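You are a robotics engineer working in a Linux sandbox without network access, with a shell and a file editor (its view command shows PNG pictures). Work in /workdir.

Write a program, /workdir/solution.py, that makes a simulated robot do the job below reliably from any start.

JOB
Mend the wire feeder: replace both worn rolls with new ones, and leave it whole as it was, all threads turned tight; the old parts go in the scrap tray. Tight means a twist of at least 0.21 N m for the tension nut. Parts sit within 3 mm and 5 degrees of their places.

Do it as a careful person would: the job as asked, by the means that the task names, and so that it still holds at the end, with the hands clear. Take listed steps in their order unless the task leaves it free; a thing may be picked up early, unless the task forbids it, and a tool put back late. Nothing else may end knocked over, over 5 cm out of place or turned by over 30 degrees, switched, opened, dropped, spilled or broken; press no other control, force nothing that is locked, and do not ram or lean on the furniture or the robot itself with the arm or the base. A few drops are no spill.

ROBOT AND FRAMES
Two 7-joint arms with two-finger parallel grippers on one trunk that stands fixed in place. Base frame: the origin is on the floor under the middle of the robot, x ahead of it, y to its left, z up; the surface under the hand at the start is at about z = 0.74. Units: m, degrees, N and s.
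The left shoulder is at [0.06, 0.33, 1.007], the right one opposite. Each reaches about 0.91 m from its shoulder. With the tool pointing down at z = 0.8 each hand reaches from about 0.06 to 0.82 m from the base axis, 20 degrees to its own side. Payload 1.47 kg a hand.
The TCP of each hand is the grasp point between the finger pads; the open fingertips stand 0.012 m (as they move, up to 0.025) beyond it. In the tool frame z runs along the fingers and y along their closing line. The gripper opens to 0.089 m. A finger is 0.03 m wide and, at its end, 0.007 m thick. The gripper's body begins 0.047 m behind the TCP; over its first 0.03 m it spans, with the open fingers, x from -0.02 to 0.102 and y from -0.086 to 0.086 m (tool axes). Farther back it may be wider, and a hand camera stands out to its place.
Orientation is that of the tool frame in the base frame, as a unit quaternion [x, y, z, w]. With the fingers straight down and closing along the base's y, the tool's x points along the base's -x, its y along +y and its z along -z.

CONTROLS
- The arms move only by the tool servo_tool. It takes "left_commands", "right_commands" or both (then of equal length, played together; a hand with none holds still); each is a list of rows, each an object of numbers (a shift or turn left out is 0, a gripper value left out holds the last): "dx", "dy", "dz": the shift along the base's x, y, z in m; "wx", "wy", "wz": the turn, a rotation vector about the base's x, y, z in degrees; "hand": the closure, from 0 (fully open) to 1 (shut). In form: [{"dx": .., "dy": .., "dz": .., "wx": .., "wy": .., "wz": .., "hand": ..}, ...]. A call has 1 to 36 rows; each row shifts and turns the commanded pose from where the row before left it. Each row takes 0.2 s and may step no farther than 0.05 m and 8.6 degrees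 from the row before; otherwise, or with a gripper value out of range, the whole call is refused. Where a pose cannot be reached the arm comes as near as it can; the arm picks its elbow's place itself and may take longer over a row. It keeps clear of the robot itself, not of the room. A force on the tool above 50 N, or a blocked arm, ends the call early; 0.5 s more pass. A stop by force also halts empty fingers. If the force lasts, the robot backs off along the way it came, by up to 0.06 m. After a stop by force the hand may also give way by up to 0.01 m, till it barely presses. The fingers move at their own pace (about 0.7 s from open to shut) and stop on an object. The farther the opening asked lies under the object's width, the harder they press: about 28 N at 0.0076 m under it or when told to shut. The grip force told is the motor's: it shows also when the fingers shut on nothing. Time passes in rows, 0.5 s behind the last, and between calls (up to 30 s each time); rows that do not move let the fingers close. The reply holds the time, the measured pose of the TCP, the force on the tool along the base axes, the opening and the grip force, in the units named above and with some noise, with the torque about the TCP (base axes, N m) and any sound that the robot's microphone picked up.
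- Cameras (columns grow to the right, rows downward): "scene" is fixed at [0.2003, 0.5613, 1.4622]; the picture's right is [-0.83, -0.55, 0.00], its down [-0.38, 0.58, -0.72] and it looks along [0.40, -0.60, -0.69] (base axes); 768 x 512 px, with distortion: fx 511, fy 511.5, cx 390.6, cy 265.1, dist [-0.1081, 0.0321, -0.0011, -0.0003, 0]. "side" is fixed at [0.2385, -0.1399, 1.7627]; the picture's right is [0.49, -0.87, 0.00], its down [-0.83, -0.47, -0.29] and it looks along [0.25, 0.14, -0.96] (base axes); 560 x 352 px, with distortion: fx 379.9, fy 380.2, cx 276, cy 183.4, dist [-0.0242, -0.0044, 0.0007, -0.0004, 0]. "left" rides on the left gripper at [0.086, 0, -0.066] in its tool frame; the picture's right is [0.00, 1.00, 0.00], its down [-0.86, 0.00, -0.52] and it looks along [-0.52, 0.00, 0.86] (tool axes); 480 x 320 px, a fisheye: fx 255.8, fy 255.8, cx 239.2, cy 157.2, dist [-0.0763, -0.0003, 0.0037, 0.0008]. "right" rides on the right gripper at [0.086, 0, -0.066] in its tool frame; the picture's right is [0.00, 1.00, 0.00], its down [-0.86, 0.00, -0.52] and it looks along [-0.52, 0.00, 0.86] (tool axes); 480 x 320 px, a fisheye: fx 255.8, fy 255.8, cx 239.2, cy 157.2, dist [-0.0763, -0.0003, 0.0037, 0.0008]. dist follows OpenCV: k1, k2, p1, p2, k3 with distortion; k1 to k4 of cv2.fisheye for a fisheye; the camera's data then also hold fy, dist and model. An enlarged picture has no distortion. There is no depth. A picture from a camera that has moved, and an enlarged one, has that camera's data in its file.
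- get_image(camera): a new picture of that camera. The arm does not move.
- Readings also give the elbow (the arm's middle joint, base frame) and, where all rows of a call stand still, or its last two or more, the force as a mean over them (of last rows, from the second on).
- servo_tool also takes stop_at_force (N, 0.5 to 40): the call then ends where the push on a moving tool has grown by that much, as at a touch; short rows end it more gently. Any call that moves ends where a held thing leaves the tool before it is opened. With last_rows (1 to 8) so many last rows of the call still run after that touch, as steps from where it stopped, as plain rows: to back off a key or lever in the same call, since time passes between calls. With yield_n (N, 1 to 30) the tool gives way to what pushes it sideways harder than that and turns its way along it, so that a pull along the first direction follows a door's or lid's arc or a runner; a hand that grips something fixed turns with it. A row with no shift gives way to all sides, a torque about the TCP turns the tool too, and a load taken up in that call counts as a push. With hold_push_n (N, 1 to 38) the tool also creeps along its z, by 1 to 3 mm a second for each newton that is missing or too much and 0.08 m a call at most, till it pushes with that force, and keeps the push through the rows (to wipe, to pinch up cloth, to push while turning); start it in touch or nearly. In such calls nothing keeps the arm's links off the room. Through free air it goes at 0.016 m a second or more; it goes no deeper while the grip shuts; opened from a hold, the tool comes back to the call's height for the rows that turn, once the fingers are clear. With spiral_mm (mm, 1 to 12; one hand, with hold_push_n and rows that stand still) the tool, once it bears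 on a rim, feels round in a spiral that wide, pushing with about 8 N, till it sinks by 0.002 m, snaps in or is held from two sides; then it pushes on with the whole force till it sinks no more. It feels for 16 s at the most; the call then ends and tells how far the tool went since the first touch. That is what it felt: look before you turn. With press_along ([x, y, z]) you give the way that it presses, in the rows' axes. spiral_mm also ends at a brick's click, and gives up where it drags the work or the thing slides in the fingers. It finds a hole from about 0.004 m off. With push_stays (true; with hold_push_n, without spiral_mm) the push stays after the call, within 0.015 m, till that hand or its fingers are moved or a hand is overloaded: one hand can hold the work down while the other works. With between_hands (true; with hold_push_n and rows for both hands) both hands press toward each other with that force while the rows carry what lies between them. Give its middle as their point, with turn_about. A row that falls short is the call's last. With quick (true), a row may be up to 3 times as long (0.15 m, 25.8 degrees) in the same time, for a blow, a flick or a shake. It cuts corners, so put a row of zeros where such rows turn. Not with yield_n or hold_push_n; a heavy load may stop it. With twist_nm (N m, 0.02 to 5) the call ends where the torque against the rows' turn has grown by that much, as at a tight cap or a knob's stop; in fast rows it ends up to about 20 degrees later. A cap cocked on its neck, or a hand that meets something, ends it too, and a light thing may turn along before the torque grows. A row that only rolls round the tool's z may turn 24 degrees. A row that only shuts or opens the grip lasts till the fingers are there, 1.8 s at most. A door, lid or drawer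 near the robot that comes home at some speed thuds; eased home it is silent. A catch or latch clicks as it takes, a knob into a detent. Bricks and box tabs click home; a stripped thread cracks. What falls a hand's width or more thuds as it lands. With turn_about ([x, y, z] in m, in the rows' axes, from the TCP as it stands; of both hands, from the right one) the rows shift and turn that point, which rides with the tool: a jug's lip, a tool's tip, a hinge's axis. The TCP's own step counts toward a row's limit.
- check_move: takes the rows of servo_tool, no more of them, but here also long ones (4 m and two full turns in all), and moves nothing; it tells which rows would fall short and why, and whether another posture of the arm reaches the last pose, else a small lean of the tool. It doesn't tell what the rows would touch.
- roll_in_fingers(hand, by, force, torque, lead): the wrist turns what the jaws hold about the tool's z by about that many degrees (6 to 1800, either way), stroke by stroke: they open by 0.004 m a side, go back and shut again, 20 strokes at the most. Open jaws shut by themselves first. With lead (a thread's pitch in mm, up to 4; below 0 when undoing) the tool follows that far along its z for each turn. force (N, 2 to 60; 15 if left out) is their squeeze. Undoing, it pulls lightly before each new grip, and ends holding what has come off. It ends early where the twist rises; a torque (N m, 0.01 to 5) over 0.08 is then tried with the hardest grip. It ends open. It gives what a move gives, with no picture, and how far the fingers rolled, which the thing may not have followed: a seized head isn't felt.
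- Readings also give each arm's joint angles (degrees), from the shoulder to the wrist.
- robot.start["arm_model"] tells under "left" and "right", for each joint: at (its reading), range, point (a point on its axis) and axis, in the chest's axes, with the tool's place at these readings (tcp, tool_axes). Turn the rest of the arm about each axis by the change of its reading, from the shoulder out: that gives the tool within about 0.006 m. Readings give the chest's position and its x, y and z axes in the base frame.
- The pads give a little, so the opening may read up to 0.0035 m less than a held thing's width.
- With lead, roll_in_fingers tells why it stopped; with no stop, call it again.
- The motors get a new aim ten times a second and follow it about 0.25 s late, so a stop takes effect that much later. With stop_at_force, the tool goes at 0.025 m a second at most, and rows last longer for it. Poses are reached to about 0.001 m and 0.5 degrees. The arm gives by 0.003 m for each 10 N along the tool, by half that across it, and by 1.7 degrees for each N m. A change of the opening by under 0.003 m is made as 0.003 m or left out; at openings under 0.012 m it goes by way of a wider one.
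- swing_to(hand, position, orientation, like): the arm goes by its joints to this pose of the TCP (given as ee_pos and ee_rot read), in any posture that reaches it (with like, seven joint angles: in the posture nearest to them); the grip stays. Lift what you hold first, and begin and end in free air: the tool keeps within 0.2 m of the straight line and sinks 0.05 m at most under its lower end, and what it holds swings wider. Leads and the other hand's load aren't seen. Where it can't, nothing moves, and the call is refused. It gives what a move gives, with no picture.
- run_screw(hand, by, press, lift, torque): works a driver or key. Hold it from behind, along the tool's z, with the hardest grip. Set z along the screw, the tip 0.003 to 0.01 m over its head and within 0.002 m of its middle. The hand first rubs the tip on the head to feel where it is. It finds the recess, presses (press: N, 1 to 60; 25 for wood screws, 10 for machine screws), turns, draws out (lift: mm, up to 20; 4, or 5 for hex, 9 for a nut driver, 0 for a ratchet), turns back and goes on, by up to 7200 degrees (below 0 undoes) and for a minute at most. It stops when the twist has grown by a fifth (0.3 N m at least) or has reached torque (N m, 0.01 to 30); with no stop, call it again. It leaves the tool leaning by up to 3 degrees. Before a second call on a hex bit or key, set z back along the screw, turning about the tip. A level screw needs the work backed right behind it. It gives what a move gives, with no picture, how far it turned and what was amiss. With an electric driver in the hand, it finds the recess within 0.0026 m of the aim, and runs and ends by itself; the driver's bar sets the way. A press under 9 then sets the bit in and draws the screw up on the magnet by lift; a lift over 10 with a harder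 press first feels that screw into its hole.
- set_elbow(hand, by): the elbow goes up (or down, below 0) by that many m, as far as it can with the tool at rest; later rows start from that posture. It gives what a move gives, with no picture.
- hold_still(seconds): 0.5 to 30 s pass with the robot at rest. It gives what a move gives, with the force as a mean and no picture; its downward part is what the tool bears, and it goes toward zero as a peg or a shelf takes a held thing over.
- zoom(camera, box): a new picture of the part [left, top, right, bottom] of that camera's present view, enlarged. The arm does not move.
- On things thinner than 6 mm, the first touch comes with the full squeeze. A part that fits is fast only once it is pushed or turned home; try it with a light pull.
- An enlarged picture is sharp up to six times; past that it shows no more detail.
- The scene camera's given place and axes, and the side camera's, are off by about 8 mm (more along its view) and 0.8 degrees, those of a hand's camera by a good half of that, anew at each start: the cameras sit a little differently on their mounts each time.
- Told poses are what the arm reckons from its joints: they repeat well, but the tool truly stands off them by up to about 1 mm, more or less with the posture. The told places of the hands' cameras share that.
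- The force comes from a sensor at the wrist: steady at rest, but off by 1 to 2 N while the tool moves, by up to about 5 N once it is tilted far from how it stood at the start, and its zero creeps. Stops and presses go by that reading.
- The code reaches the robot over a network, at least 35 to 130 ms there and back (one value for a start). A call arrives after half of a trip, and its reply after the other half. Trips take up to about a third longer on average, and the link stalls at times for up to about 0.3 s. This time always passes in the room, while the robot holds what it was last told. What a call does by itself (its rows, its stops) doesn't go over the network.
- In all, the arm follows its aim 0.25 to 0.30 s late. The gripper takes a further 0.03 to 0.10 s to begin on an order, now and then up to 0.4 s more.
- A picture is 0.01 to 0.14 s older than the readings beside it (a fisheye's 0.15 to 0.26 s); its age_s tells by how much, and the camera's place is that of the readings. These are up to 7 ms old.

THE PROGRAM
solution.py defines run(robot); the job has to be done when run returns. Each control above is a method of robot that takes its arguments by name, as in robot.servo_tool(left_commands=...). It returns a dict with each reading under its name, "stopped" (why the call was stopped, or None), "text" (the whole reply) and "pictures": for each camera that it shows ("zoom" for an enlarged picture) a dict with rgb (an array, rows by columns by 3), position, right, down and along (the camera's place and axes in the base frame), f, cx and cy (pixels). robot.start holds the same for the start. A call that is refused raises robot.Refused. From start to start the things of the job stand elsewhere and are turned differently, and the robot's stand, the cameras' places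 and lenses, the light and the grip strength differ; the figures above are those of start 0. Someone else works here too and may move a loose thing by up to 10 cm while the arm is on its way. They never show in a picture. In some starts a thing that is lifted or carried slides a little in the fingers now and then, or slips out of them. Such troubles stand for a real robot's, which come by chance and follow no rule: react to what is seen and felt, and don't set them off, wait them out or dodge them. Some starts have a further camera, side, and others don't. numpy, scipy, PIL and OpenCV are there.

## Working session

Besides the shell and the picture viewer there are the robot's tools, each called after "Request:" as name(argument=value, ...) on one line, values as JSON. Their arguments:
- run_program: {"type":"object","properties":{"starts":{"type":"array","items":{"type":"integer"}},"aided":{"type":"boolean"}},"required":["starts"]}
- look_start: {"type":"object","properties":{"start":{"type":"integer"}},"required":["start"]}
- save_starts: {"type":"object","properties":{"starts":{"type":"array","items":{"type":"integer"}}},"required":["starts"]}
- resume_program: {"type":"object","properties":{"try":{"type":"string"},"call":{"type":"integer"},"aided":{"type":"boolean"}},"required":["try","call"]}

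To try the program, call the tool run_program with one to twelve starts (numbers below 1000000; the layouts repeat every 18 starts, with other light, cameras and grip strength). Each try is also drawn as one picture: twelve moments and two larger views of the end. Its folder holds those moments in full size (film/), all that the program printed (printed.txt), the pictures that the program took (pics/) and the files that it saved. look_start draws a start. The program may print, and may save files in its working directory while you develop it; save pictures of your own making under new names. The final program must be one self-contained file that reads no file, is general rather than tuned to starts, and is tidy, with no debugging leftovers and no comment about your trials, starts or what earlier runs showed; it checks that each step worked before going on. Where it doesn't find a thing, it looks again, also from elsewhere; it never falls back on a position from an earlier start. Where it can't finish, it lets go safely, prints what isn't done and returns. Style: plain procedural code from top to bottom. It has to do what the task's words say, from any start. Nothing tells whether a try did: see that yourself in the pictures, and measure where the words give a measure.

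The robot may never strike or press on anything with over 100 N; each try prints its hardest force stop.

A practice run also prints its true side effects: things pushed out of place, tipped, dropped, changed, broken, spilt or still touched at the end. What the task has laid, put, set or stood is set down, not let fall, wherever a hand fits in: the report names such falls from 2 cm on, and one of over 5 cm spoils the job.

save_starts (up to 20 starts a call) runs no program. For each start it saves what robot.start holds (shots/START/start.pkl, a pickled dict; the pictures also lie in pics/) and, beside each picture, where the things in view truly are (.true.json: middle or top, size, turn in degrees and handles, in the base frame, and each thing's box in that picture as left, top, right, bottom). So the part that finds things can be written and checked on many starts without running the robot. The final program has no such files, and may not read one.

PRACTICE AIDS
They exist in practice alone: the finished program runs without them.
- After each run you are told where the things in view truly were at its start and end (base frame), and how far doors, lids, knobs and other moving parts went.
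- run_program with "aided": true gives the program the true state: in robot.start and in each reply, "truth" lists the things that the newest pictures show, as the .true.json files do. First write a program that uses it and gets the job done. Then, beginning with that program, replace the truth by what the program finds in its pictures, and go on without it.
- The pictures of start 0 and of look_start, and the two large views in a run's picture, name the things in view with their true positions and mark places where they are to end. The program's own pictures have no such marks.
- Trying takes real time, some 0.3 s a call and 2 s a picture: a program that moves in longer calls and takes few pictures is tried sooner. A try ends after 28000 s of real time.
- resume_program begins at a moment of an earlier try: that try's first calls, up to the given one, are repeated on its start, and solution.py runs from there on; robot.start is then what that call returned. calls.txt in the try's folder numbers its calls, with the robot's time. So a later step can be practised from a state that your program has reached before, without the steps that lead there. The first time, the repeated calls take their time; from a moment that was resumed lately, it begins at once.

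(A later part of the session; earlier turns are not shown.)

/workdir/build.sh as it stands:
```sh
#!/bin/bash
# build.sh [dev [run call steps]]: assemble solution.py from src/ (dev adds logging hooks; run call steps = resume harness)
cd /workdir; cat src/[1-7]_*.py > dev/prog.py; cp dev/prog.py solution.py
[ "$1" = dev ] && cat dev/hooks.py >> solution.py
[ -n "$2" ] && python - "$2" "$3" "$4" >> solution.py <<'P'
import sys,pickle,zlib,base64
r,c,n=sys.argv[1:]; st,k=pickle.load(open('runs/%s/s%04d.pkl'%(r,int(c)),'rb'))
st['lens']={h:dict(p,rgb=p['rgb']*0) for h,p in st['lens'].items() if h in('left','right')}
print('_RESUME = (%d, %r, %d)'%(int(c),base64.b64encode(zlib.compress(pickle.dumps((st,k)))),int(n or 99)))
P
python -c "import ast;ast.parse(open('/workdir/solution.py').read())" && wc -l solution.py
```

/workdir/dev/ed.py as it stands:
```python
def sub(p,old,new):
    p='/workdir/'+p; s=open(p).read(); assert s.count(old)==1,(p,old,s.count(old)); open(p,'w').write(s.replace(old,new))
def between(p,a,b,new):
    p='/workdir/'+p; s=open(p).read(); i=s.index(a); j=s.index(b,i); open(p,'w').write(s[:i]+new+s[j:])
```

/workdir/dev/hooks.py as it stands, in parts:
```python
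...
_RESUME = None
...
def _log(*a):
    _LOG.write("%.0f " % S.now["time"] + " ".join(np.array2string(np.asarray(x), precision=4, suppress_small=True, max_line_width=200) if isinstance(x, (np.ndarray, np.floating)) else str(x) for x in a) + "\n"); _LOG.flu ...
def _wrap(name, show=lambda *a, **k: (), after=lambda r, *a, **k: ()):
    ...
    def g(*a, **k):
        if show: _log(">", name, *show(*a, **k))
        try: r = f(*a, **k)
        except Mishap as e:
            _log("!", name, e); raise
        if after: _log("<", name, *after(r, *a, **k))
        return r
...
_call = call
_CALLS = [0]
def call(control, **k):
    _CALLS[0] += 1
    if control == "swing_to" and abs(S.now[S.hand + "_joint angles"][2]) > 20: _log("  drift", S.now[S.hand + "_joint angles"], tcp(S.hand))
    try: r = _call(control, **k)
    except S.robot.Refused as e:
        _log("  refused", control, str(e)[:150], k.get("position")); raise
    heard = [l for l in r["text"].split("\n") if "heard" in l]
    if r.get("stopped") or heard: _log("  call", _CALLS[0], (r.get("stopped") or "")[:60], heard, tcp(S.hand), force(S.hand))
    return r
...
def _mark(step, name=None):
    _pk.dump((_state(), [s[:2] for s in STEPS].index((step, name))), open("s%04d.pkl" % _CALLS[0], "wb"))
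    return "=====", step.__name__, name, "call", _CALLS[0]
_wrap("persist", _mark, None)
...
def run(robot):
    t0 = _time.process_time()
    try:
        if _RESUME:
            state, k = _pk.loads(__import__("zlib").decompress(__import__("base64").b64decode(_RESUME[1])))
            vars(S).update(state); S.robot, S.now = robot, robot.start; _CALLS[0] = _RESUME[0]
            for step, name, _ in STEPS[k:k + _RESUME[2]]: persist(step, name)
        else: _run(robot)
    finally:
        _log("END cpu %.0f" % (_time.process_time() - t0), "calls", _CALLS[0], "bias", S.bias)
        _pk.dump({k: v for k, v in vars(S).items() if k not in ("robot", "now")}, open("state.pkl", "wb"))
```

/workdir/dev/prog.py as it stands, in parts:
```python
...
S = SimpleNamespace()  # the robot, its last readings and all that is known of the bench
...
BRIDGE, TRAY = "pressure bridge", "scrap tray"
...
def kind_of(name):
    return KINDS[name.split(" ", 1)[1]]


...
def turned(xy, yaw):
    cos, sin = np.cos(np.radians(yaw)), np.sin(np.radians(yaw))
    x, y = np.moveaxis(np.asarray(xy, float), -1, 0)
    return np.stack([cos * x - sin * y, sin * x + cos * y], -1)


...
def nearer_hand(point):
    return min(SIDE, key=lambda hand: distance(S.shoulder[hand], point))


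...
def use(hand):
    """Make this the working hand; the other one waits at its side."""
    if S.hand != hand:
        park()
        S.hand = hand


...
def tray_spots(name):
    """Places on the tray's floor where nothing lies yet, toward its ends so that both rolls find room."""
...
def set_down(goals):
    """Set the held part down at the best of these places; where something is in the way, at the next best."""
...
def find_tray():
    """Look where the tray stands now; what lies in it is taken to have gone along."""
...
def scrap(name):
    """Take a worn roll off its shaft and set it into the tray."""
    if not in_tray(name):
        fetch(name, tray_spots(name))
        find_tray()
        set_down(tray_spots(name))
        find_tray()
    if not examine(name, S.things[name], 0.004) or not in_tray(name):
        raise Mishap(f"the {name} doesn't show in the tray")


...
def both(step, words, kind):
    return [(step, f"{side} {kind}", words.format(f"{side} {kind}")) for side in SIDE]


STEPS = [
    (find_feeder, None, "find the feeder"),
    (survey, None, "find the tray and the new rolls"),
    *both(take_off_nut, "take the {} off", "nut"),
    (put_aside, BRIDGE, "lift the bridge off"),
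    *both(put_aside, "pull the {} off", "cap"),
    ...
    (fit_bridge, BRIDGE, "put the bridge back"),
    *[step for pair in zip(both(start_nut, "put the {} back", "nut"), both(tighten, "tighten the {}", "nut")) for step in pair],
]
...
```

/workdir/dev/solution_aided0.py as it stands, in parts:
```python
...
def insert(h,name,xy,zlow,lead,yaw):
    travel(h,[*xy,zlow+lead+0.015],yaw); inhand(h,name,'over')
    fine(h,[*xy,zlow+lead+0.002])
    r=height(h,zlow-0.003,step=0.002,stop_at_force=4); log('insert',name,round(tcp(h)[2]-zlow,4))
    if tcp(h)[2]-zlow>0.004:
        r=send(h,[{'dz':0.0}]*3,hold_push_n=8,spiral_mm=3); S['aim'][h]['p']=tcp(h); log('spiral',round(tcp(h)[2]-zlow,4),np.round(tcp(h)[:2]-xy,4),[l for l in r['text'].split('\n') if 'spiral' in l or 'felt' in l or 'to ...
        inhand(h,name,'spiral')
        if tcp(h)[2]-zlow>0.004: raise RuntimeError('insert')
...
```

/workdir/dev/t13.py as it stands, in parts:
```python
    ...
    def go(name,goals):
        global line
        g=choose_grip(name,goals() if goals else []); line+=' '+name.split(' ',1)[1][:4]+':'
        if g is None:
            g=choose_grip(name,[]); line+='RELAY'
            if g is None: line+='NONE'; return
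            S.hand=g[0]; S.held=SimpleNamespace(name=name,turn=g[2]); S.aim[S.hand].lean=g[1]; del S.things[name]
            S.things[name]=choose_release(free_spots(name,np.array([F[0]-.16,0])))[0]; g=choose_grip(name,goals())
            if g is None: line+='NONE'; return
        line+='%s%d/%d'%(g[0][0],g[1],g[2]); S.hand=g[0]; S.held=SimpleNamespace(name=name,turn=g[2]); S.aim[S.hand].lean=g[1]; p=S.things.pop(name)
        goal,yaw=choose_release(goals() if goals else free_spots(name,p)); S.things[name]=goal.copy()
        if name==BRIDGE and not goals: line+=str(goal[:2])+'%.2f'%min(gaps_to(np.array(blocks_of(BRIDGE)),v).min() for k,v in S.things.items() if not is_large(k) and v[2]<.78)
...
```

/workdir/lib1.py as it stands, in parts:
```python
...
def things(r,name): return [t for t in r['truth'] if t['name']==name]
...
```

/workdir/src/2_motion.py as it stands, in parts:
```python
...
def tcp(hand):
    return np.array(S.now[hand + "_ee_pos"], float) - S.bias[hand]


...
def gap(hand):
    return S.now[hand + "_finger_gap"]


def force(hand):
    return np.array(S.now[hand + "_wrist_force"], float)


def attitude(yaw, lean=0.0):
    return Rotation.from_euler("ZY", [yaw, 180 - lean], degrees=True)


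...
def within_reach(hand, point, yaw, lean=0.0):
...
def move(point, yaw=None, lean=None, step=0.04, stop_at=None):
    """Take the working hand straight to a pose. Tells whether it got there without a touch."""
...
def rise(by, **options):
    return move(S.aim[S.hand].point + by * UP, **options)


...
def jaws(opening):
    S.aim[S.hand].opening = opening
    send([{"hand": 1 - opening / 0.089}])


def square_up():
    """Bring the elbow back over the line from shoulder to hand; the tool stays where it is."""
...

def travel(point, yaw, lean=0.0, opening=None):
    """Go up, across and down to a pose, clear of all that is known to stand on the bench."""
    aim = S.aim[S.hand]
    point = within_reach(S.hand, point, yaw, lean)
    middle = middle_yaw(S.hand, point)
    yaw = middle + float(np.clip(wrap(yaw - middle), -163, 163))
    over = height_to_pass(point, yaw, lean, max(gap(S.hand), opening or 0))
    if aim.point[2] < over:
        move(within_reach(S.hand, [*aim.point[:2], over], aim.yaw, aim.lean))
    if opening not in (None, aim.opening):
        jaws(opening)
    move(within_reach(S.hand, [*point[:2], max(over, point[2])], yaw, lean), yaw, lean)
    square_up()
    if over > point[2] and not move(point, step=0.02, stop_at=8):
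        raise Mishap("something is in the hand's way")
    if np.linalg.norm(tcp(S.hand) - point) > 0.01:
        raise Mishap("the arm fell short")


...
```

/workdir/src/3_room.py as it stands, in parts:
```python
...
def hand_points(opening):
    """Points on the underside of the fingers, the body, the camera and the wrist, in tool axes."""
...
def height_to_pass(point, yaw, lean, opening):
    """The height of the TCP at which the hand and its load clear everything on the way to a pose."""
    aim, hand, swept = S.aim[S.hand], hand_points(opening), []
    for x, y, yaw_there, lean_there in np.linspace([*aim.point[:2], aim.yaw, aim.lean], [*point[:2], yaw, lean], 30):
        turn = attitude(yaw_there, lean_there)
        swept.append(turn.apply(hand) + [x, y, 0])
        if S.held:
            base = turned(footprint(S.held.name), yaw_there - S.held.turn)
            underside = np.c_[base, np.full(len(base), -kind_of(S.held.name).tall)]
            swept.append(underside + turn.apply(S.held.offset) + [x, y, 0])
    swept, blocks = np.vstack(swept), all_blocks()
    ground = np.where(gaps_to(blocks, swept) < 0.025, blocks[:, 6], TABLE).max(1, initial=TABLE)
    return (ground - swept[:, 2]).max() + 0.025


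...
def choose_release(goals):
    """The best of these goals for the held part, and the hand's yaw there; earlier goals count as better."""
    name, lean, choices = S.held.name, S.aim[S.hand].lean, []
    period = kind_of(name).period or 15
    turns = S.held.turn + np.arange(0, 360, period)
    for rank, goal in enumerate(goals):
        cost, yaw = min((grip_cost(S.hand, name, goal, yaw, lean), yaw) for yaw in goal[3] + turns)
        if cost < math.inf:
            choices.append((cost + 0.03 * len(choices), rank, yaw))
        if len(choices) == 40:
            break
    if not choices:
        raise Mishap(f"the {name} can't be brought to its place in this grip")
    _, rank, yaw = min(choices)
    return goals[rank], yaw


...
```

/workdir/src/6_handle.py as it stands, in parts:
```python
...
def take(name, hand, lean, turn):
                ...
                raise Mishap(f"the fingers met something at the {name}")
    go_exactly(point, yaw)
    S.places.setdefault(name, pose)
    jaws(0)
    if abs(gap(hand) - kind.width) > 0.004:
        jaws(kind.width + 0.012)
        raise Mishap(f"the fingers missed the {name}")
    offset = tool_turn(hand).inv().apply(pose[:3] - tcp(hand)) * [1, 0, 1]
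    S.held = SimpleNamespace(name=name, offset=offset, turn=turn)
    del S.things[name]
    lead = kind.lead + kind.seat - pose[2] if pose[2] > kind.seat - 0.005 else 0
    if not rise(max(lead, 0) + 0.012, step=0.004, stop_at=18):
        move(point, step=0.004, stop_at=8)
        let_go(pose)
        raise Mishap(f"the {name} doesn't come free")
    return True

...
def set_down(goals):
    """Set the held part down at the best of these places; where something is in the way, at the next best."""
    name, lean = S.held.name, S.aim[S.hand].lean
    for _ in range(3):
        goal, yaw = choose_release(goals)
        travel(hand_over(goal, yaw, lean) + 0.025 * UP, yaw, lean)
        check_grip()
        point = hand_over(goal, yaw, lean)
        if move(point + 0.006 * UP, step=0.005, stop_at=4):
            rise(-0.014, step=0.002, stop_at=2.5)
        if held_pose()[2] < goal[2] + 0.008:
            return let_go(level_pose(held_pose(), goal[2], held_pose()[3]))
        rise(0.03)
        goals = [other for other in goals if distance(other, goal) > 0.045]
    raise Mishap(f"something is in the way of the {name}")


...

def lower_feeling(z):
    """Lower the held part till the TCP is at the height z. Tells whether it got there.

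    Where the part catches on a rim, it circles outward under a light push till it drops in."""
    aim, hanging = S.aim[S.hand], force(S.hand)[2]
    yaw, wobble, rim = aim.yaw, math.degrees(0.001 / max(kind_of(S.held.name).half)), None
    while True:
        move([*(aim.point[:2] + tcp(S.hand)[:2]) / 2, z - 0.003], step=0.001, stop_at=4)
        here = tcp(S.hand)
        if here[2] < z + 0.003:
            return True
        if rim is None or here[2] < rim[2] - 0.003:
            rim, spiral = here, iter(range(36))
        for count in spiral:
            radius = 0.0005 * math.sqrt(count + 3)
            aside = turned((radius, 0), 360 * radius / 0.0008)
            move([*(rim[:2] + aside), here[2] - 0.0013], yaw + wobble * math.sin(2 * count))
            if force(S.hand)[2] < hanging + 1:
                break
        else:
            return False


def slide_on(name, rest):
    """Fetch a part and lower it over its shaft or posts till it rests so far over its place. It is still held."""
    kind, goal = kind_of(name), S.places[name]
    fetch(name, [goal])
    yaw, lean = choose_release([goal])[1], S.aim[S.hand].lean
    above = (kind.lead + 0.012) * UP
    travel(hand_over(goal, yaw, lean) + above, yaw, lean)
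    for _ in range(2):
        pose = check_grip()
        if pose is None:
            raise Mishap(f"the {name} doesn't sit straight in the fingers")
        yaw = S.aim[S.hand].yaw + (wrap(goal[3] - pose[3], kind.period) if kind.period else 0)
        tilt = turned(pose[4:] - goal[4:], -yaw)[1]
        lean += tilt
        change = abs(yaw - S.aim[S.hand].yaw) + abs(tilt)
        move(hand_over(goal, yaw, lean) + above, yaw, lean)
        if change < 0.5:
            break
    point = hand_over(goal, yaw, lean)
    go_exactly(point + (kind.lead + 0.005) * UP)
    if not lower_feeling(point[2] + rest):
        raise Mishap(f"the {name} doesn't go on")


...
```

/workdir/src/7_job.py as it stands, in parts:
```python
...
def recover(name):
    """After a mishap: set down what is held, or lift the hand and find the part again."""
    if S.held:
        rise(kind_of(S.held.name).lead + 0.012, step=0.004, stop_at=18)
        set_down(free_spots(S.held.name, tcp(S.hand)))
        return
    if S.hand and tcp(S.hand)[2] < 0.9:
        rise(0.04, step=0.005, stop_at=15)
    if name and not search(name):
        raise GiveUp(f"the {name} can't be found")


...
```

```bash
cd /workdir; sed -n '/scrap left/,/scrap right/p' runs/025_start106/log.txt | grep -v "q0\.[0-6]" | cut -c1-190; echo; sed -n '/scrap left/,$p' runs/025_start114/log.txt | grep -v "q0\.[0-6]" | head -60 | cut -c1-190
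```

```text
569 > persist ===== scrap left worn roll call 387
569 > take left worn roll right 0 90
576   m061 left worn roll q1.59 [ 0.6151 -0.0606  0.8087  0.0861  0.      0.    ] d [0.5 0.8 0.7 0.2 0.  0. ]
582   m062 left worn roll q1.61 [ 0.615  -0.0602  0.8086  0.1369  0.      0.    ] d [-0.2 -0.1  0.6  0.1  0.   0. ]
591 ! take the left worn roll slipped out of the fingers
591 > recover left worn roll
593   call 407 stopped in row 4 (right hand): the force on the tool changed [] [ 0.6148 -0.0599  0.8351] [-0.1  0.  -0.6]
593 > search left worn roll
594   call 408 stopped in row 2 (right hand): the force on the tool passed  [] [ 0.6149 -0.061   0.838 ] [ 3.1  0.9 -1.4]
594 ! search the arm was stopped (stopped in row 2 (right hand): the force on the tool passed its limit at 50 N (the readings are from after the stop); the commanded pose is now the measured
594 ! recover the arm was stopped (stopped in row 2 (right hand): the force on the tool passed its limit at 50 N (the readings are from after the stop); the commanded pose is now the measure
594 > recover left worn roll
595   call 409 stopped in row 4 (right hand): the force on the tool changed [] [ 0.6149 -0.061   0.838 ] [ 4.4  1.1 -2.4]
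595 > search left worn roll
596   call 410 stopped in row 2 (right hand): the force on the tool passed  [] [ 0.6151 -0.0609  0.8387] [ 4.1  1.  -3.8]
596 ! search the arm was stopped (stopped in row 2 (right hand): the force on the tool passed its limit at 52 N (the readings are from after the stop); the commanded pose is now the measured
596 ! recover the arm was stopped (stopped in row 2 (right hand): the force on the tool passed its limit at 52 N (the readings are from after the stop); the commanded pose is now the measure
596 > recover left worn roll
597   call 411 stopped in row 4 (right hand): the force on the tool changed [] [ 0.6151 -0.0609  0.8388] [ 3.6  0.4 -2.4]
597 > search left worn roll
599   call 412 stopped in row 2 (right hand): the held thing left the tool; [] [ 0.614  -0.0612  0.905 ] [0.8 0.1 0.2]
599 ! search the arm was stopped (stopped in row 2 (right hand): the held thing left the tool; the commanded pose is now the measured one)
599 ! recover the arm was stopped (stopped in row 2 (right hand): the held thing left the tool; the commanded pose is now the measured one)
599 > recover left worn roll
599 > search left worn roll
608   drift [-4.8, 27.1, 42.0, 82.7, -17.4, 76.8, -142.3] [ 0.5799 -0.0612  0.9995]
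610   m067 left worn roll q1.58 [ 0.6152 -0.0607  0.8086 -0.2665  0.      0.    ] d [ 0.4  0.6  0.6 -0.3  0.   0. ]
610 < search True [ 0.6155 -0.0607  0.808  -0.2665  0.      0.    ]
610 > take left worn roll right 0 90
621   drift [53.3, 38.3, -38.1, 82.2, 24.3, 68.0, 102.4] [ 0.6169 -0.0591  0.901 ]
625   m068 left worn roll q1.58 [ 0.6147 -0.0607  0.8085  0.0958  0.      0.    ] d [-0.8 -0.   0.5  0.4  0.   0. ]
631   m069 left worn roll q1.62 [ 0.6147 -0.0604  0.8086 -0.0618  0.      0.    ] d [-0.1  0.1  0.6 -0.2  0.   0. ]
640 < take True [-0.0002 -0.      0.0136] 0.0401
648   drift [-21.0, 21.8, 20.3, 84.7, -7.7, 74.8, -158.4] [ 0.6369 -0.3794  0.998 ]
650   m070 scrap tray q1.80 [ 0.6699 -0.3877  0.7728 20.5    -0.5756  0.9421] d [ 0.8 -0.1 -2.2  0.5 -0.6  0.9]
657   drift [21.6, 37.3, -30.2, 93.6, 22.0, 55.0, 53.1] [ 0.6584 -0.3579  0.8284]
661   m071 left worn roll q1.78 [ 0.6585 -0.3598  0.7834 20.2234  0.      0.    ] d [ 0.3 -0.6  0.5 -0.5  0.   0. ]
661 < check_grip [-0.0003 -0.      0.0138] 90.46 0.0401
666   call 451 stopped in row 6 (right hand): the force on the tool changed [] [ 0.6589 -0.3597  0.7714] [ 1.2  0.2 -0.2]
666 > let_go left worn roll [ 0.6588 -0.3594  0.758  20.3176  0.      0.    ] tcp [ 0.6589 -0.3597  0.7714] held at [ 0.6588 -0.3594  0.7576 20.3176  0.      0.    ]
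677   drift [-30.7, 23.2, 32.9, 85.1, -12.7, 75.3, -154.5] [ 0.6355 -0.3769  0.9997]
679   m072 scrap tray q1.75 [ 0.6698 -0.3876  0.7729 20.2864 -0.5762  1.1463] d [ 0.8 -0.3 -2.1 -0.2 -0.6  1.1]
679   m073 left worn roll q1.82 [ 0.6593 -0.3603  0.7585 20.3095  0.      0.    ] d [ 0.5 -1.   0.5 -0.   0.   0. ]
679 > persist ===== scrap right worn roll call 460

596 > persist ===== scrap left worn roll call 401
596 > take left worn roll right 10 90
603   m064 left worn roll q1.61 [0.6654 0.0416 0.8087 0.1958 0.     0.    ] d [-0.   0.2  0.7  0.1  0.   0. ]
609   m065 left worn roll q1.54 [ 0.6656  0.0416  0.8087 -0.0125  0.      0.    ] d [ 0.2 -0.7  0.7 -0.2  0.   0. ]
620 < take True [-0.0001 -0.      0.0155] 0.0399
623   refused swing_to it found no way there; nothing moved [0.7240225581083977, -0.26141616509732796, 1.0]
623 > recover left worn roll
629   drift [95.6, 87.7, -96.3, 94.8, 87.3, 88.5, 175.1] [0.5313 0.049  0.8298]
638 < check_grip [-0.0001 -0.      0.0155] 90 0.0397
643   call 431 stopped in row 4 (right hand): the force on the tool changed [] [ 0.4618 -0.1186  0.7726] [-0.3 -0.2 -0.9]
643 > let_go left worn roll [ 0.4618 -0.1184  0.754   0.1621  0.      0.    ] tcp [ 0.4618 -0.1186  0.7726] held at [ 0.4618 -0.1184  0.7571  0.1621  0.      0.    ]
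645 > take left worn roll right 0 90
646   drift [-17.5, 15.7, 45.3, 131.2, -17.6, 39.0, 130.4] [ 0.4615 -0.1184  0.8124]
649   m067 left worn roll q1.80 [ 0.4617 -0.1206  0.7545  9.8554  0.      0.    ] d [-0.2 -2.2  0.5  9.7  0.   0. ]
649 < take False None 0.0521
649 > take left worn roll right 0 90
654   m068 left worn roll q1.80 [ 0.4614 -0.1208  0.7545 10.1226  0.      0.    ] d [-0.3 -0.6  0.5  0.3  0.   0. ]
659   m069 left worn roll q1.82 [ 0.4617 -0.1208  0.7547 10.2039  0.      0.    ] d [ 0.4 -0.3  0.7  0.1  0.   0. ]
668 < take True [-0.0002 -0.      0.0135] 0.0399
676   drift [-2.9, 48.4, 22.0, 42.4, -16.3, 91.4, -153.5] [ 0.7254 -0.2591  1.0008]
678   m070 scrap tray q1.66 [ 0.7742 -0.2693  0.7728 20.7287  0.0028  0.7799] d [ 4.4 -0.6 -2.2 -0.   0.   0.8]
685   m071 left worn roll q1.76 [   0.7615   -0.2396    0.7831 -159.479     0.        0.    ] d [-0.3  1.5  0.4 -0.3  0.   0. ]
685 < check_grip [-0.0002  0.0002  0.0148] 90.26 0.0399
690   call 465 stopped in row 6 (right hand): the force on the tool changed [] [ 0.7622 -0.2409  0.7717] [-0.4 -0.4  0.1]
690 > let_go left worn roll [   0.7625   -0.2409    0.758  -159.479     0.        0.    ] tcp [ 0.7622 -0.2409  0.7717] held at [   0.7625   -0.2409    0.7569 -159.479     0.        0.    ]
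698   m072 scrap tray q1.55 [ 0.7741 -0.2693  0.7718 20.7927  0.075   0.5389] d [ 0.9 -0.2 -3.2  0.1  0.1  0.5]
698   m073 left worn roll q1.82 [   0.7614   -0.2384    0.7581 -159.3807    0.        0.    ] d [-0.5  2.4  0.1  0.1  0.   0. ]
698 > persist ===== scrap right worn roll call 474
698 > take right worn roll right -10 270
707   m074 right worn roll q1.73 [ 0.6655 -0.0383  0.8081  0.0886  0.      0.    ] d [-0.   0.3  0.1  0.   0.   0. ]
712   m075 right worn roll q1.62 [ 0.6657 -0.0384  0.808   0.0298  0.      0.    ] d [ 0.2 -0.   0.  -0.1  0.   0. ]
718 < take True [0.0004 0.     0.0154] 0.0399
724   m076 scrap tray q1.55 [ 0.7744 -0.2694  0.7718 20.7137 -0.0365  0.354 ] d [ 1.8 -0.4 -3.2 -0.1 -0.   0.4]
724 > recover right worn roll
733 < check_grip [0.0004 0.     0.0154] 270 0.0399
739   call 500 stopped in row 6 (right hand): the force on the tool changed [] [ 0.6823 -0.3994  0.7693] [0.1 0.4 0.3]
739 > let_go right worn roll [   0.6823   -0.3989    0.754  -359.8379    0.        0.    ] tcp [ 0.6823 -0.3994  0.7693] held at [   0.6823   -0.3989    0.7539 -359.8379    0.        0.    ]
741 > take right worn roll right -10 180
747   m078 right worn roll q1.82 [   0.6821   -0.3999    0.7542 -359.7889    0.        0.    ] d [-0.2 -1.   0.2  0.   0.   0. ]
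752   m079 right worn roll q1.82 [   0.6821   -0.4       0.7543 -359.4461    0.        0.    ] d [ 0.1 -0.1  0.3  0.3  0.   0. ]
761 < take True [0.0007 0.     0.0157] 0.0393
767   drift [-6.1, 48.7, 29.1, 43.7, -21.6, 91.3, -151.4] [ 0.7248 -0.2615  0.9992]
770   m080 scrap tray q1.41 [ 0.7744 -0.2692  0.7726 20.8429  0.0102  0.5113] d [ 1.5 -0.1 -2.4  0.1  0.   0.5]
770 > recover right worn roll
777   drift [13.2, 40.8, -25.9, 85.9, 19.8, 57.8, -17.8] [ 0.6814 -0.3981  0.8307]
781   m081 right worn roll q0.70 [   0.6811   -0.3981    0.7808 -360.3305    0.        0.    ] d [ 0.2  0.2  2.1 -0.4  0.   0. ]
781 < check_grip [0.0007 0.     0.0157] 180 0.0393
786   call 531 stopped in row 4 (right hand): the force on the tool changed [] [ 0.6812 -0.3987  0.7728] [-0.4 -0.1  0.2]
786 > let_go right worn roll [   0.682    -0.3987    0.754  -359.8854    0.        0.    ] tcp [ 0.6812 -0.3987  0.7728] held at [   0.682    -0.3987    0.7571 -359.8854    0.        0.    ]
788 > take right worn roll right -10 180
792   m082 right worn roll q1.82 [   0.6807   -0.3985    0.7541 -360.0096    0.        0.    ] d [-1.3  0.1  0.1 -0.1  0.   0. ]
797   m083 right worn roll q1.82 [   0.6807   -0.3986    0.7542 -359.8744    0.        0.    ] d [ 0.1 -0.1  0.2  0.1  0.   0. ]
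806 < take True [ 0.0006 -0.      0.0153] 0.0393
813   drift [-6.7, 48.0, 29.2, 45.1, -21.2, 90.6, -151.2] [ 0.7237 -0.2624  0.9991]
815   m084 scrap tray q1.59 [ 0.774  -0.2694  0.7724 20.7263 -0.0391  1.1218] d [ 0.7 -0.4 -2.6 -0.1 -0.   1.1]
815 > recover right worn roll
822   drift [12.7, 40.9, -25.3, 86.0, 19.6, 57.5, -17.9] [ 0.6808 -0.3977  0.8279]
827 < check_grip [ 0.0006 -0.      0.0153] 180 0.0393
832   call 562 stopped in row 3 (right hand): the force on the tool changed [] [ 0.6814 -0.3988  0.7726] [-0.3 -0.1  0.5]
832 > let_go right worn roll [   0.682    -0.3988    0.754  -359.7708    0.        0.    ] tcp [ 0.6814 -0.3988  0.7726] held at [   0.682    -0.3988    0.7573 -359.7708    0.        0.    ]
```

```bash
cd /workdir && cat > dev/slips.py <<'E'
import sys,glob,re
for f in sorted(sum([glob.glob(f'/workdir/runs/{r}_start*/log.txt') for r in sys.argv[1:]],[])):
    L=open(f).read().split('\n')
    for i,l in enumerate(L):
        if '> recover' in l:
            prev=[x for x in L[max(0,i-4):i] if 'drift' not in x][-2:]
            nxt=[x for x in L[i:] if '< search' in x or 'let_go' in x][:1]
            print(f.split('/')[-2][4:],'|',' | '.join(re.sub(r'\s+',' ',x)[:95] for x in prev+[l]+nxt))
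E
python dev/slips.py 025; grep -c feel runs/025_*/log.txt; grep -h "slide_on" runs/025_*/log.txt | grep "<" | awk '{print}' | sed 's/  */ /g' | cut -c1-100 | sort -k4,5 | awk '{printf "%s %s %s %s %s %s;", $4,$5,$6,$7,$8,$9; if(NR%4==0) print ""}'
```

```text
start104 | 743 < take True [-0. -0. 0.0133] 0.04 | 747 ! slide_on the left new roll slipped out of the fingers | 747 > recover left new roll | 756 < search True [ 0.5369 0.1964 0.754 -13.9659 0. 0. ]
start104 | 834 ! take the right new roll isn't where it was | 834 ! slide_on the right new roll isn't where it was | 834 > recover right new roll | 848 < search True [ 0.7484 0.2577 0.754 -11.3032 0. 0. ]
start105 | 857 ! take the right cap isn't where it was | 857 ! slide_on the right cap isn't where it was | 857 > recover right cap | 864 < search True [ 0.2351 -0.0784 0.757 0. 0. 0. ]
start106 | 582 m062 left worn roll q1.61 [ 0.615 -0.0602 0.8086 0.1369 0. 0. ] d [-0.2 -0.1 0.6 0.1 0. 0.  | 591 ! take the left worn roll slipped out of the fingers | 591 > recover left worn roll | 610 < search True [ 0.6155 -0.0607 0.808 -0.2665 0. 0. ]
start106 | 594 ! search the arm was stopped (stopped in row 2 (right hand): the force on the tool passed i | 594 ! recover the arm was stopped (stopped in row 2 (right hand): the force on the tool passed  | 594 > recover left worn roll | 610 < search True [ 0.6155 -0.0607 0.808 -0.2665 0. 0. ]
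start106 | 596 ! search the arm was stopped (stopped in row 2 (right hand): the force on the tool passed i | 596 ! recover the arm was stopped (stopped in row 2 (right hand): the force on the tool passed  | 596 > recover left worn roll | 610 < search True [ 0.6155 -0.0607 0.808 -0.2665 0. 0. ]
start106 | 599 ! search the arm was stopped (stopped in row 2 (right hand): the held thing left the tool;  | 599 ! recover the arm was stopped (stopped in row 2 (right hand): the held thing left the tool; | 599 > recover left worn roll | 610 < search True [ 0.6155 -0.0607 0.808 -0.2665 0. 0. ]
start106 | 778 < take True [ 0.0002 -0. 0.0132] 0.0401 | 779 ! slide_on the left new roll slipped out of the fingers | 779 > recover left new roll | 793 < search True [ 0.4461 0.004 0.754 -20.4027 0. 0. ]
start107 | 566 m067 left worn roll q1.35 [ 0.5651 -0.0098 0.8085 -0.3313 0. 0. ] d [ 0.1 0.9 0.5 -0.1 0. 0 | 576 < take True [-0.0006 -0. 0.0131] 0.0399 | 577 > recover left worn roll | 586 < search True [ 0.5656 -0.0105 0.808 0.5235 0. 0. ]
start107 | 791 < take True [ 0.0002 -0. 0.0135] 0.0399 | 792 ! slide_on the right new roll slipped out of the fingers | 792 > recover right new roll | 798 < search True [0.6237 0.1492 0.754 8.3382 0. 0. ]
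start107 | 964 < take True [-0.0003 -0. 0.0305] 0.0439 | 966 ! slide_on the pressure bridge slipped out of the fingers | 966 > recover pressure bridge | 971 < search True [ 0.3391 -0.4727 0.789 -5.9509 0.0264 -0.7954]
start108 | 490 < check_grip [-0. -0.0005 0.0301] -0.02 0.044 | 492 call 334 stopped in row 3 (right hand): the force on the tool changed [] [ 0.3394 -0.4707 0 | 494 > recover pressure bridge | 502 < search True [ 0.3385 -0.4727 0.789 -0.5887 0.0514 -0.5477]
start108 | 776 < take True [-0. 0. 0.0132] 0.04 | 778 ! slide_on the right new roll slipped out of the fingers | 778 > recover right new roll | 786 < search True [ 0.4404 0.2485 0.754 -1.6206 0. 0. ]
start110 | 684 < take True [-0.0002 -0. 0.0135] 0.04 | 686 ! slide_on the left new roll slipped out of the fingers | 686 > recover left new roll | 697 < search True [ 0.3755 -0.0395 0.754 -22.2327 0. 0. ]
start110 | 951 ! take the pressure bridge isn't where it was | 951 ! slide_on the pressure bridge isn't where it was | 951 > recover pressure bridge | 958 < search True [ 0.239 -0.4708 0.789 -3.4018 -0.0045 -1.2074]
start114 | 476 m050 pressure bridge q1.44 [ 0.6816 0.0013 0.8355 0.0887 0.0589 -0.0847] d [-0.1 0. 0.5 -0. | 489 < take True [ 0.0024 -0. 0.0323] 0.0441 | 496 > recover pressure bridge | 511 < search True [ 0.4818 -0.3786 0.789 -24.529 -0.2404 -0.6315]
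start114 | 620 < take True [-0.0001 -0. 0.0155] 0.0399 | 623 refused swing_to it found no way there; nothing moved [0.7240225581083977, -0.2614161650973 | 623 > recover left worn roll | 643 > let_go left worn roll [ 0.4618 -0.1184 0.754 0.1621 0. 0. ] tcp [ 0.4618 -0.1186 0.7726] 
start114 | 718 < take True [0.0004 0. 0.0154] 0.0399 | 724 m076 scrap tray q1.55 [ 0.7744 -0.2694 0.7718 20.7137 -0.0365 0.354 ] d [ 1.8 -0.4 -3.2 -0. | 724 > recover right worn roll | 739 > let_go right worn roll [ 0.6823 -0.3989 0.754 -359.8379 0. 0. ] tcp [ 0.6823 -0.3994 0.76
start114 | 761 < take True [0.0007 0. 0.0157] 0.0393 | 770 m080 scrap tray q1.41 [ 0.7744 -0.2692 0.7726 20.8429 0.0102 0.5113] d [ 1.5 -0.1 -2.4 0.1  | 770 > recover right worn roll | 786 > let_go right worn roll [ 0.682 -0.3987 0.754 -359.8854 0. 0. ] tcp [ 0.6812 -0.3987 0.772
start114 | 806 < take True [ 0.0006 -0. 0.0153] 0.0393 | 815 m084 scrap tray q1.59 [ 0.774 -0.2694 0.7724 20.7263 -0.0391 1.1218] d [ 0.7 -0.4 -2.6 -0.1 | 815 > recover right worn roll | 832 > let_go right worn roll [ 0.682 -0.3988 0.754 -359.7708 0. 0. ] tcp [ 0.6814 -0.3988 0.772
start114 | 851 < take True [0.0003 0. 0.0156] 0.0393 | 860 m088 scrap tray q1.55 [ 0.7751 -0.2705 0.7706 21.003 0.8716 0.642 ] d [ 2.3 -1.4 -4.4 0.3 0 | 860 > recover right worn roll | 876 > let_go right worn roll [ 0.6822 -0.3979 0.754 -359.8187 0. 0. ] tcp [ 0.682 -0.3981 0.778
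start114 | 896 < take True [0.0001 0. 0.0159] 0.0393 | 904 m092 scrap tray q1.61 [ 0.7757 -0.2707 0.7699 21.1639 1.0399 0.1952] d [ 2.6 -0.6 -5.1 0.2  | 904 > recover right worn roll | 920 > let_go right worn roll [ 0.6827 -0.3989 0.754 -360.4431 0. 0. ] tcp [ 0.6824 -0.399 0.772
start114 | 940 < take True [0.001 0. 0.0159] 0.0393 | 948 m096 scrap tray q1.61 [ 0.7758 -0.2709 0.7698 20.9914 1.122 0.4714] d [ 2.4 -0.7 -5.2 -0.2  | 948 > recover None | 965 > let_go right worn roll [ 0.6818 -0.3982 0.754 -359.8853 0. 0. ] tcp [ 0.6808 -0.3983 0.77
runs/025_start104/log.txt:8
runs/025_start105/log.txt:33
runs/025_start106/log.txt:12
runs/025_start107/log.txt:6
runs/025_start108/log.txt:3
runs/025_start109/log.txt:11
runs/025_start110/log.txt:6
runs/025_start114/log.txt:0
runs/025_start120/log.txt:12
left cap [ 0.0004 0.0004 0.0014;left cap [ -0.0011 0.0008 0.0014;left cap [ -0.0003 0.0006 0.0019;left cap [-0.0006 0.0012 0.0017 71.9211;
left cap [ 0.0003 0.0013 0.0015;left cap [ 0.0001 0.0003 0.0017;left cap [ 0.0002 0. 0.0015;left cap [ -0.0008 0.0006 0.0008;
left new roll [ 0.0002 -0.0004;left new roll [ -0.0003 0.0013;left new roll [ 0.0002 0.0001;left new roll [ -0. 0.0008;
left new roll [0. 0.0013 0.0001;left new roll [-0.0002 0.0008 0.0002;left new roll [ 0.0001 0.0004;left new roll [ 0.0001 -0.0012;
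left nut [-0. 0.0003 0.0076 74.805;left nut [ 0.0002 0. 0.0072;left nut [-0.0002 -0. 0.0073 0.1373;left nut [ -0.0002 0.0002 0.0072;
left nut [-0.0001 0.0003 0.0069 -0.1066;left nut [ 0. -0.0007 0.008;left nut [-0.0001 0.0005 0.0072 3.6383;left nut [ 0.0001 -0.0001 0.0074;
pressure bridge [-0. 0.0008 0.0027 -0.2966;pressure bridge [0.0004 0. 0.0011 0.1423;pressure bridge [-0.0001 0.0001 0.0006 -0.1089;pressure bridge [-0.0002 0.0004 0.0006 -0.2899;
pressure bridge [0.0005 0.0004 0.0019 0.1938;pressure bridge [-0.0005 0.0005 0.0006 0.3427;pressure bridge [-0.0001 0.0005 0.0012 -0.0767;pressure bridge [-0.0005 0.0002 0.0008 -0.1265;
right cap [ -0.0009 -0.0002 0.0018;right cap [-0.0002 0.0006 0.0008 89.919;right cap [ 0.0001 -0.0003 0.0018;right cap [ -0. 0.0001 0.0021;
right cap [ 0.0004 0.0001 0.0018;right cap [ 0. -0.0002 0.0025;right cap [-0.0003 0.0006 0.0011 30.0812;right cap [-0.0001 -0.0006 0.0016 75.0001;
right new roll [ -0.0003 -0.0013;right new roll [ 0.0005 0.0001;right new roll [ -0. -0.0013;right new roll [ 0.0003 -0.0013;
right new roll [ 0.0004 -0.0003;right new roll [ 0.0005 -0.0014;right new roll [-0. 0.0001 -0.0003;right new roll [ -0.0004 -0.0009;
right nut [ 0.0004 0.0004 0.0073;right nut [ 0.0005 0.0003 0.0082;right nut [ 0.0002 -0. 0.0076;right nut [ 0.0004 0. 0.0077;
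right nut [ 0.0004 0.0006 0.0066;right nut [ 0. 0.0005 0.0071;right nut [ 0.0005 -0.0002 0.0079;right nut [ 0.0005 -0.0001 0.0077;
```

```bash
cd /workdir && grep -B4 -A2 "feel" runs/025_start105/log.txt | sed 's/  */ /g; s/stopped in row/row/; s/: the force on the tool change.\?//' | cut -c1-110 | head -90; sed -n 405,418p runs/025_start114/calls.txt
```

```text
881 < take True [-0.0003 0. 0.012 ] 0.0177
891 m088 right cap q1.36 [ 0.5154 -0.1394 0.8464 179.8854 0. 0. ] d [-0.5 0.1 0. 0. 0. 0. ]
891 < check_grip [-0.0004 -0.0001 0.0119] 0. 0.0177
895 call 612 row 7 (right hand) [] [ 0.516 -0.1396 0.8474] [ 0.3 -0.1 0.3]
896 feel [ 0.5164 -0.1394 0.8473] [-2.1 -1.5 2.9]
897 feel [ 0.5163 -0.1392 0.8474] [-1. -1.7 2.9]
898 feel [ 0.5155 -0.1395 0.847 ] [ 1.6 -0.5 1.7]
899 feel [ 0.5149 -0.1396 0.8455] [ 1.5 -0.6 0.3]
901 call 617 row 11 (right hand)[] [ 0.5151 -0.1396 0.8387] [1.3 0.6 0.6]
901 < slide_on right cap [ -0.0009 -0.0002 0.0018 178.8541 0. 0. ]
--
951 < check_grip [ 0.0012 -0.0002 0.0333] 0.09 0.044
954 m093 pressure bridge q1.83 [ 0.5315 -0.1004 0.9143 0.2124 0.1593 -0.66 ] d [ 0.1 -0.3 -0. -0. 0.2 -0.7]
954 < check_grip [ 0.0011 -0.0004 0.0332] 0.13 0.044
960 call 660 row 8 (right hand) [] [ 0.5325 -0.1 0.9364] [ 1.5 0.7 -2.2]
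960 feel [ 0.5323 -0.099 0.9344] [ 0.7 0.4 -4. ]
967 call 662 row 29 (right hand)[] [ 0.5325 -0.0996 0.9102] [ 1. 0.9 -2.7]
968 feel [ 0.533 -0.0995 0.9082] [-2.4 -0.8 -2.8]
969 call 664 row 4 (right hand) [] [ 0.533 -0.0995 0.9061] [ 1.2 0.3 -4. ]
970 feel [ 0.5335 -0.0992 0.9052] [-2.2 -1.2 -3.3]
971 call 666 row 4 (right hand) [] [ 0.5339 -0.0995 0.9026] [-0.7 -1.1 -3. ]
972 feel [ 0.5338 -0.0992 0.9013] [-3.1 -3.5 -1.9]
973 feel [ 0.5335 -0.0991 0.9008] [-1.7 -2.7 -3. ]
974 call 669 row 4 (right hand) [] [ 0.5338 -0.0994 0.8993] [-0.5 -1.8 -3.6]
975 feel [ 0.5339 -0.0994 0.8992] [-3.7 -3.3 -1.8]
976 feel [ 0.5339 -0.0995 0.8992] [-3.2 -4.6 -1.6]
976 feel [ 0.5333 -0.0993 0.899 ] [-0.3 -3.2 -3.3]
978 call 673 row 4 (right hand) [] [ 0.5335 -0.0989 0.897 ] [-0.4 -1.9 -3.9]
978 feel [ 0.5333 -0.0989 0.8967] [-0.1 -4.1 -3.1]
980 call 675 row 4 (right hand) [] [ 0.5333 -0.0994 0.8961] [ 1.1 -2.2 -3.8]
981 feel [ 0.5334 -0.0993 0.8961] [-2.4 -4.7 -0.8]
982 feel [ 0.5331 -0.0994 0.8952] [ 0.1 -3.9 -2.5]
982 feel [ 0.5328 -0.099 0.8949] [ 1.4 -4.4 -2.6]
983 feel [ 0.5328 -0.0992 0.8951] [ 2.9 -3.1 -4.4]
985 call 680 row 6 (right hand) [] [ 0.5327 -0.0989 0.8906] [ 1.8 -2.3 -4.9]
986 feel [ 0.5329 -0.0988 0.8906] [ 0.1 -4.1 -2.8]
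987 call 682 row 5 (right hand) [] [ 0.5328 -0.099 0.8893] [ 1.5 -1.8 -4.8]
988 feel [ 0.5327 -0.0989 0.8892] [-1.8 -5.3 -0.8]
989 feel [ 0.5325 -0.099 0.8888] [ 1.5 -4.3 -2.4]
990 feel [ 0.532 -0.0989 0.8889] [ 2.8 -2.4 -4. ]
991 call 686 row 4 (right hand) [] [ 0.5319 -0.0991 0.8874] [ 2. -2.2 -4.1]
992 feel [ 0.5318 -0.0989 0.8866] [ 1.2 -3.9 -3.2]
993 call 688 row 5 (right hand) [] [ 0.5322 -0.0988 0.8829] [ 0.9 -2.4 -4.4]
994 feel [ 0.5325 -0.0988 0.8826] [ 0. -3.5 -3.2]
995 call 690 row 4 (right hand) [] [ 0.5326 -0.0988 0.8809] [ 0.9 -2.5 -4.7]
996 feel [ 0.5325 -0.0986 0.8804] [-0.5 -5.1 -1.4]
997 feel [ 0.5321 -0.0988 0.8803] [ 1.8 -5.3 -3.2]
998 call 693 row 4 (right hand) [] [ 0.5319 -0.0987 0.8799] [ 1.9 -2.8 -4.9]
999 feel [ 0.5319 -0.0988 0.8796] [ 3. -4.6 -2.6]
1000 feel [ 0.5319 -0.0988 0.8795] [ 2.8 -4.4 -2.5]
1001 feel [ 0.5318 -0.099 0.8788] [ 2. -3.5 -3.2]
1002 call 697 row 3 (right hand) [] [ 0.5319 -0.0991 0.8775] [ 1.2 -2.5 -4.6]
1003 feel [ 0.5324 -0.0988 0.8767] [ 0.7 -3.7 -3.5]
1004 call 699 row 3 (right hand) [] [ 0.5324 -0.0989 0.8756] [ 0.8 -2.9 -4.4]
1005 feel [ 0.5322 -0.0987 0.8748] [-0.3 -5.3 -1.5]
1005 feel [ 0.5323 -0.0989 0.8749] [ 2.4 -4.7 -3.4]
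1007 call 702 row 6 (right hand) [] [ 0.5323 -0.0987 0.8727] [ 2.2 -2.3 -3.7]
1008 feel [ 0.5325 -0.0991 0.8719] [-0.1 -6.3 -1.7]
1009 feel [ 0.5323 -0.0988 0.8716] [ 1.7 -5.4 -2.7]
1010 call 705 row 4 (right hand) [] [ 0.5321 -0.0987 0.8709] [ 1.6 -0.8 -5.1]
1010 < slide_on pressure bridge [-0. 0.0008 0.0027 -0.2966 -0.1632 0.4422]
405 601.4 s swing_to
406 602.2 s servo_tool
407 603.3 s hold_still
408 603.3 s zoom
409 605.8 s servo_tool
410 608.0 s servo_tool
411 609.1 s hold_still
412 609.1 s zoom
413 612.2 s servo_tool
414 613.0 s servo_tool
415 613.8 s servo_tool
416 614.6 s servo_tool
417 615.4 s servo_tool
418 616.1 s servo_tool
```

```bash
cd /workdir && python - <<'E'
import sys; sys.path.insert(0,'dev')
from ed import *
sub('src/2_motion.py','''    move(within_reach(S.hand, [*point[:2], max(over, point[2])], yaw, lean), yaw, lean)
    square_up()
''','''    legs = 1 + int(abs(yaw - aim.yaw) // 70)  # the elbow wanders off in a long turn of the wrist
    for leg in way_to([*point[:2], max(over, point[2])], yaw, lean, legs)[1:]:
        move(*leg)
        square_up()
''')
sub('src/2_motion.py','''def travel(''','''def way_to(point, yaw, lean, legs):
    """Points, yaws and leans along the way from the hand's pose to this one, kept within its reach."""
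    aim = S.aim[S.hand]
    poses = np.linspace([*aim.point, aim.yaw, aim.lean], [*point, yaw, lean], legs + 1)
    return [(within_reach(S.hand, pose[:3], *pose[3:]), *pose[3:]) for pose in poses]


def travel(''')
between('src/3_room.py','    aim, hand, swept = S.aim[S.hand], hand_points','        turn = attitude(yaw_there','''    hand, swept = hand_points(opening), []
    for (x, y, _), yaw_there, lean_there in way_to(point, yaw, lean, 30):
''')
sub('src/3_room.py','name, lean, choices = S.held.name, S.aim[S.hand].lean, []','name, lean, choices = S.held.name, S.held.lean, []')
sub('src/6_handle.py','S.held = SimpleNamespace(name=name, offset=offset, turn=turn)','S.held = SimpleNamespace(name=name, offset=offset, turn=turn, lean=lean)')
sub('src/6_handle.py','name, lean = S.held.name, S.aim[S.hand].lean','name, lean = S.held.name, S.held.lean')
sub('src/6_handle.py','choose_release([goal])[1], S.aim[S.hand].lean','choose_release([goal])[1], S.held.lean')
sub('src/6_handle.py','        lean += tilt\n','        lean = S.held.lean = lean + tilt\n')
between('src/6_handle.py','def lower_feeling','def slide_on','''def lower_feeling(z):
    """Lower the held part till the TCP is at the height z. Tells whether it got there.

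    Where the part catches on a rim, it circles outward under a light push till it drops in."""
    def eased():
        return tcp(S.hand) + 0.00025 * (force(S.hand) - hanging) * [1, 1, 0]

    aim, hanging = S.aim[S.hand], force(S.hand)
    yaw, wobble, rim = aim.yaw, math.degrees(0.001 / max(kind_of(S.held.name).half)), None
    while True:
        move([*aim.point[:2], z - 0.003], step=0.001, stop_at=4)
        caught = eased()
        if caught[2] < z + 0.003:
            return True
        if rim is None or caught[2] < rim[2] - 0.003:
            rim, spiral = caught, iter(range(3, 39))
        for count in spiral:
            radius = 0.0005 * math.sqrt(count)
            aside = turned((radius, 0), 360 * radius / 0.0008)
            move([*(rim[:2] + aside), caught[2] - 0.0013], yaw + wobble * math.sin(2 * count))
            if force(S.hand)[2] < hanging[2] + 1:
                break
        else:
            return False
        move(eased(), yaw)


''')
between('src/7_job.py','    if S.hand and tcp(S.hand)[2] < 0.9:','    if name and not search','''    if S.hand and tcp(S.hand)[2] < 0.93:
        jaws(kind_of(name).width + 0.012 if name else 0.089)  # the fingers may have shut on a shaft or post
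        rise(0.04, step=0.005, stop_at=15)
''')
sub('dev/hooks.py','''    except S.robot.Refused as e:''','''    except Mishap as e:
        _log("  SLIP", _CALLS[0], tcp(S.hand), gap(S.hand)); raise
    except S.robot.Refused as e:''')
sub('dev/t13.py','S.held=SimpleNamespace(name=name,turn=g[2]); S.aim[S.hand].lean=g[1]; del','S.held=SimpleNamespace(name=name,turn=g[2],lean=g[1]); del')
sub('dev/t13.py','S.held=SimpleNamespace(name=name,turn=g[2]); S.aim[S.hand].lean=g[1]; p=','S.held=SimpleNamespace(name=name,turn=g[2],lean=g[1]); p=')
E
./build.sh dev; grep -n "def recover" -A16 src/7_job.py
```

```text
1279 solution.py
120:def recover(name):
121-    """After a mishap: set down what is held, or lift the hand and find the part again."""
122-    if S.held:
123-        rise(kind_of(S.held.name).lead + 0.012, step=0.004, stop_at=18)
124-        set_down(free_spots(S.held.name, tcp(S.hand)))
125-        return
126-    if S.hand and tcp(S.hand)[2] < 0.93:
127-        jaws(kind_of(name).width + 0.012 if name else 0.089)  # the fingers may have shut on a shaft or post
128-        rise(0.04, step=0.005, stop_at=15)
129-    if name and not search(name):
130-        raise GiveUp(f"the {name} can't be found")
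131-
132-
133-def persist(step, name=None):
134-    """Do a step, trying again after each mishap."""
135-    for attempt in range(6):
136-        try:
```

```bash
cd /workdir && python - <<'E'
import sys; sys.path.insert(0,'dev')
from ed import *
sub('src/7_job.py','''        set_down(tray_spots(name))
        find_tray()
''','''        set_down(tray_spots(name))
    use(nearer_hand(S.things[TRAY]))
    find_tray()
''')
between('src/7_job.py','    *[step for pair in zip',']\n\n\ndef run','''    *both(start_nut, "put the {} back", "nut"),
    *both(tighten, "tighten the {}", "nut"),
    *both(scrap, "see that the {} lies in the tray", "worn roll"),
''')
sub('dev/hooks.py','[s[:2] for s in STEPS].index((step, name))','_STEP[0]')
sub('dev/hooks.py','''    return "=====",''','''    _STEP[0] += 1
    return "=====",''')
sub('dev/hooks.py','_CALLS = [0]','_CALLS = [0]; _STEP = [0]')
sub('dev/hooks.py','_CALLS[0] = _RESUME[0]','_CALLS[0] = _RESUME[0]; _STEP[0] = k')
E
./build.sh dev; tail -45 dev/prog.py | head -22
```

```text
1283 solution.py
            print(f"While letting go: {trouble}.")


def both(step, words, kind):
    return [(step, f"{side} {kind}", words.format(f"{side} {kind}")) for side in SIDE]


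STEPS = [
    (find_feeder, None, "find the feeder"),
    (survey, None, "find the tray and the new rolls"),
    *both(take_off_nut, "take the {} off", "nut"),
    (put_aside, BRIDGE, "lift the bridge off"),
    *both(put_aside, "pull the {} off", "cap"),
    *both(scrap, "put the {} in the scrap tray", "worn roll"),
    *both(fit_roll, "fit the {}", "new roll"),
    *both(fit_cap, "push the {} home", "cap"),
    (fit_bridge, BRIDGE, "put the bridge back"),
    *both(start_nut, "put the {} back", "nut"),
    *both(tighten, "tighten the {}", "nut"),
    *both(scrap, "see that the {} lies in the tray", "worn roll"),
]
```

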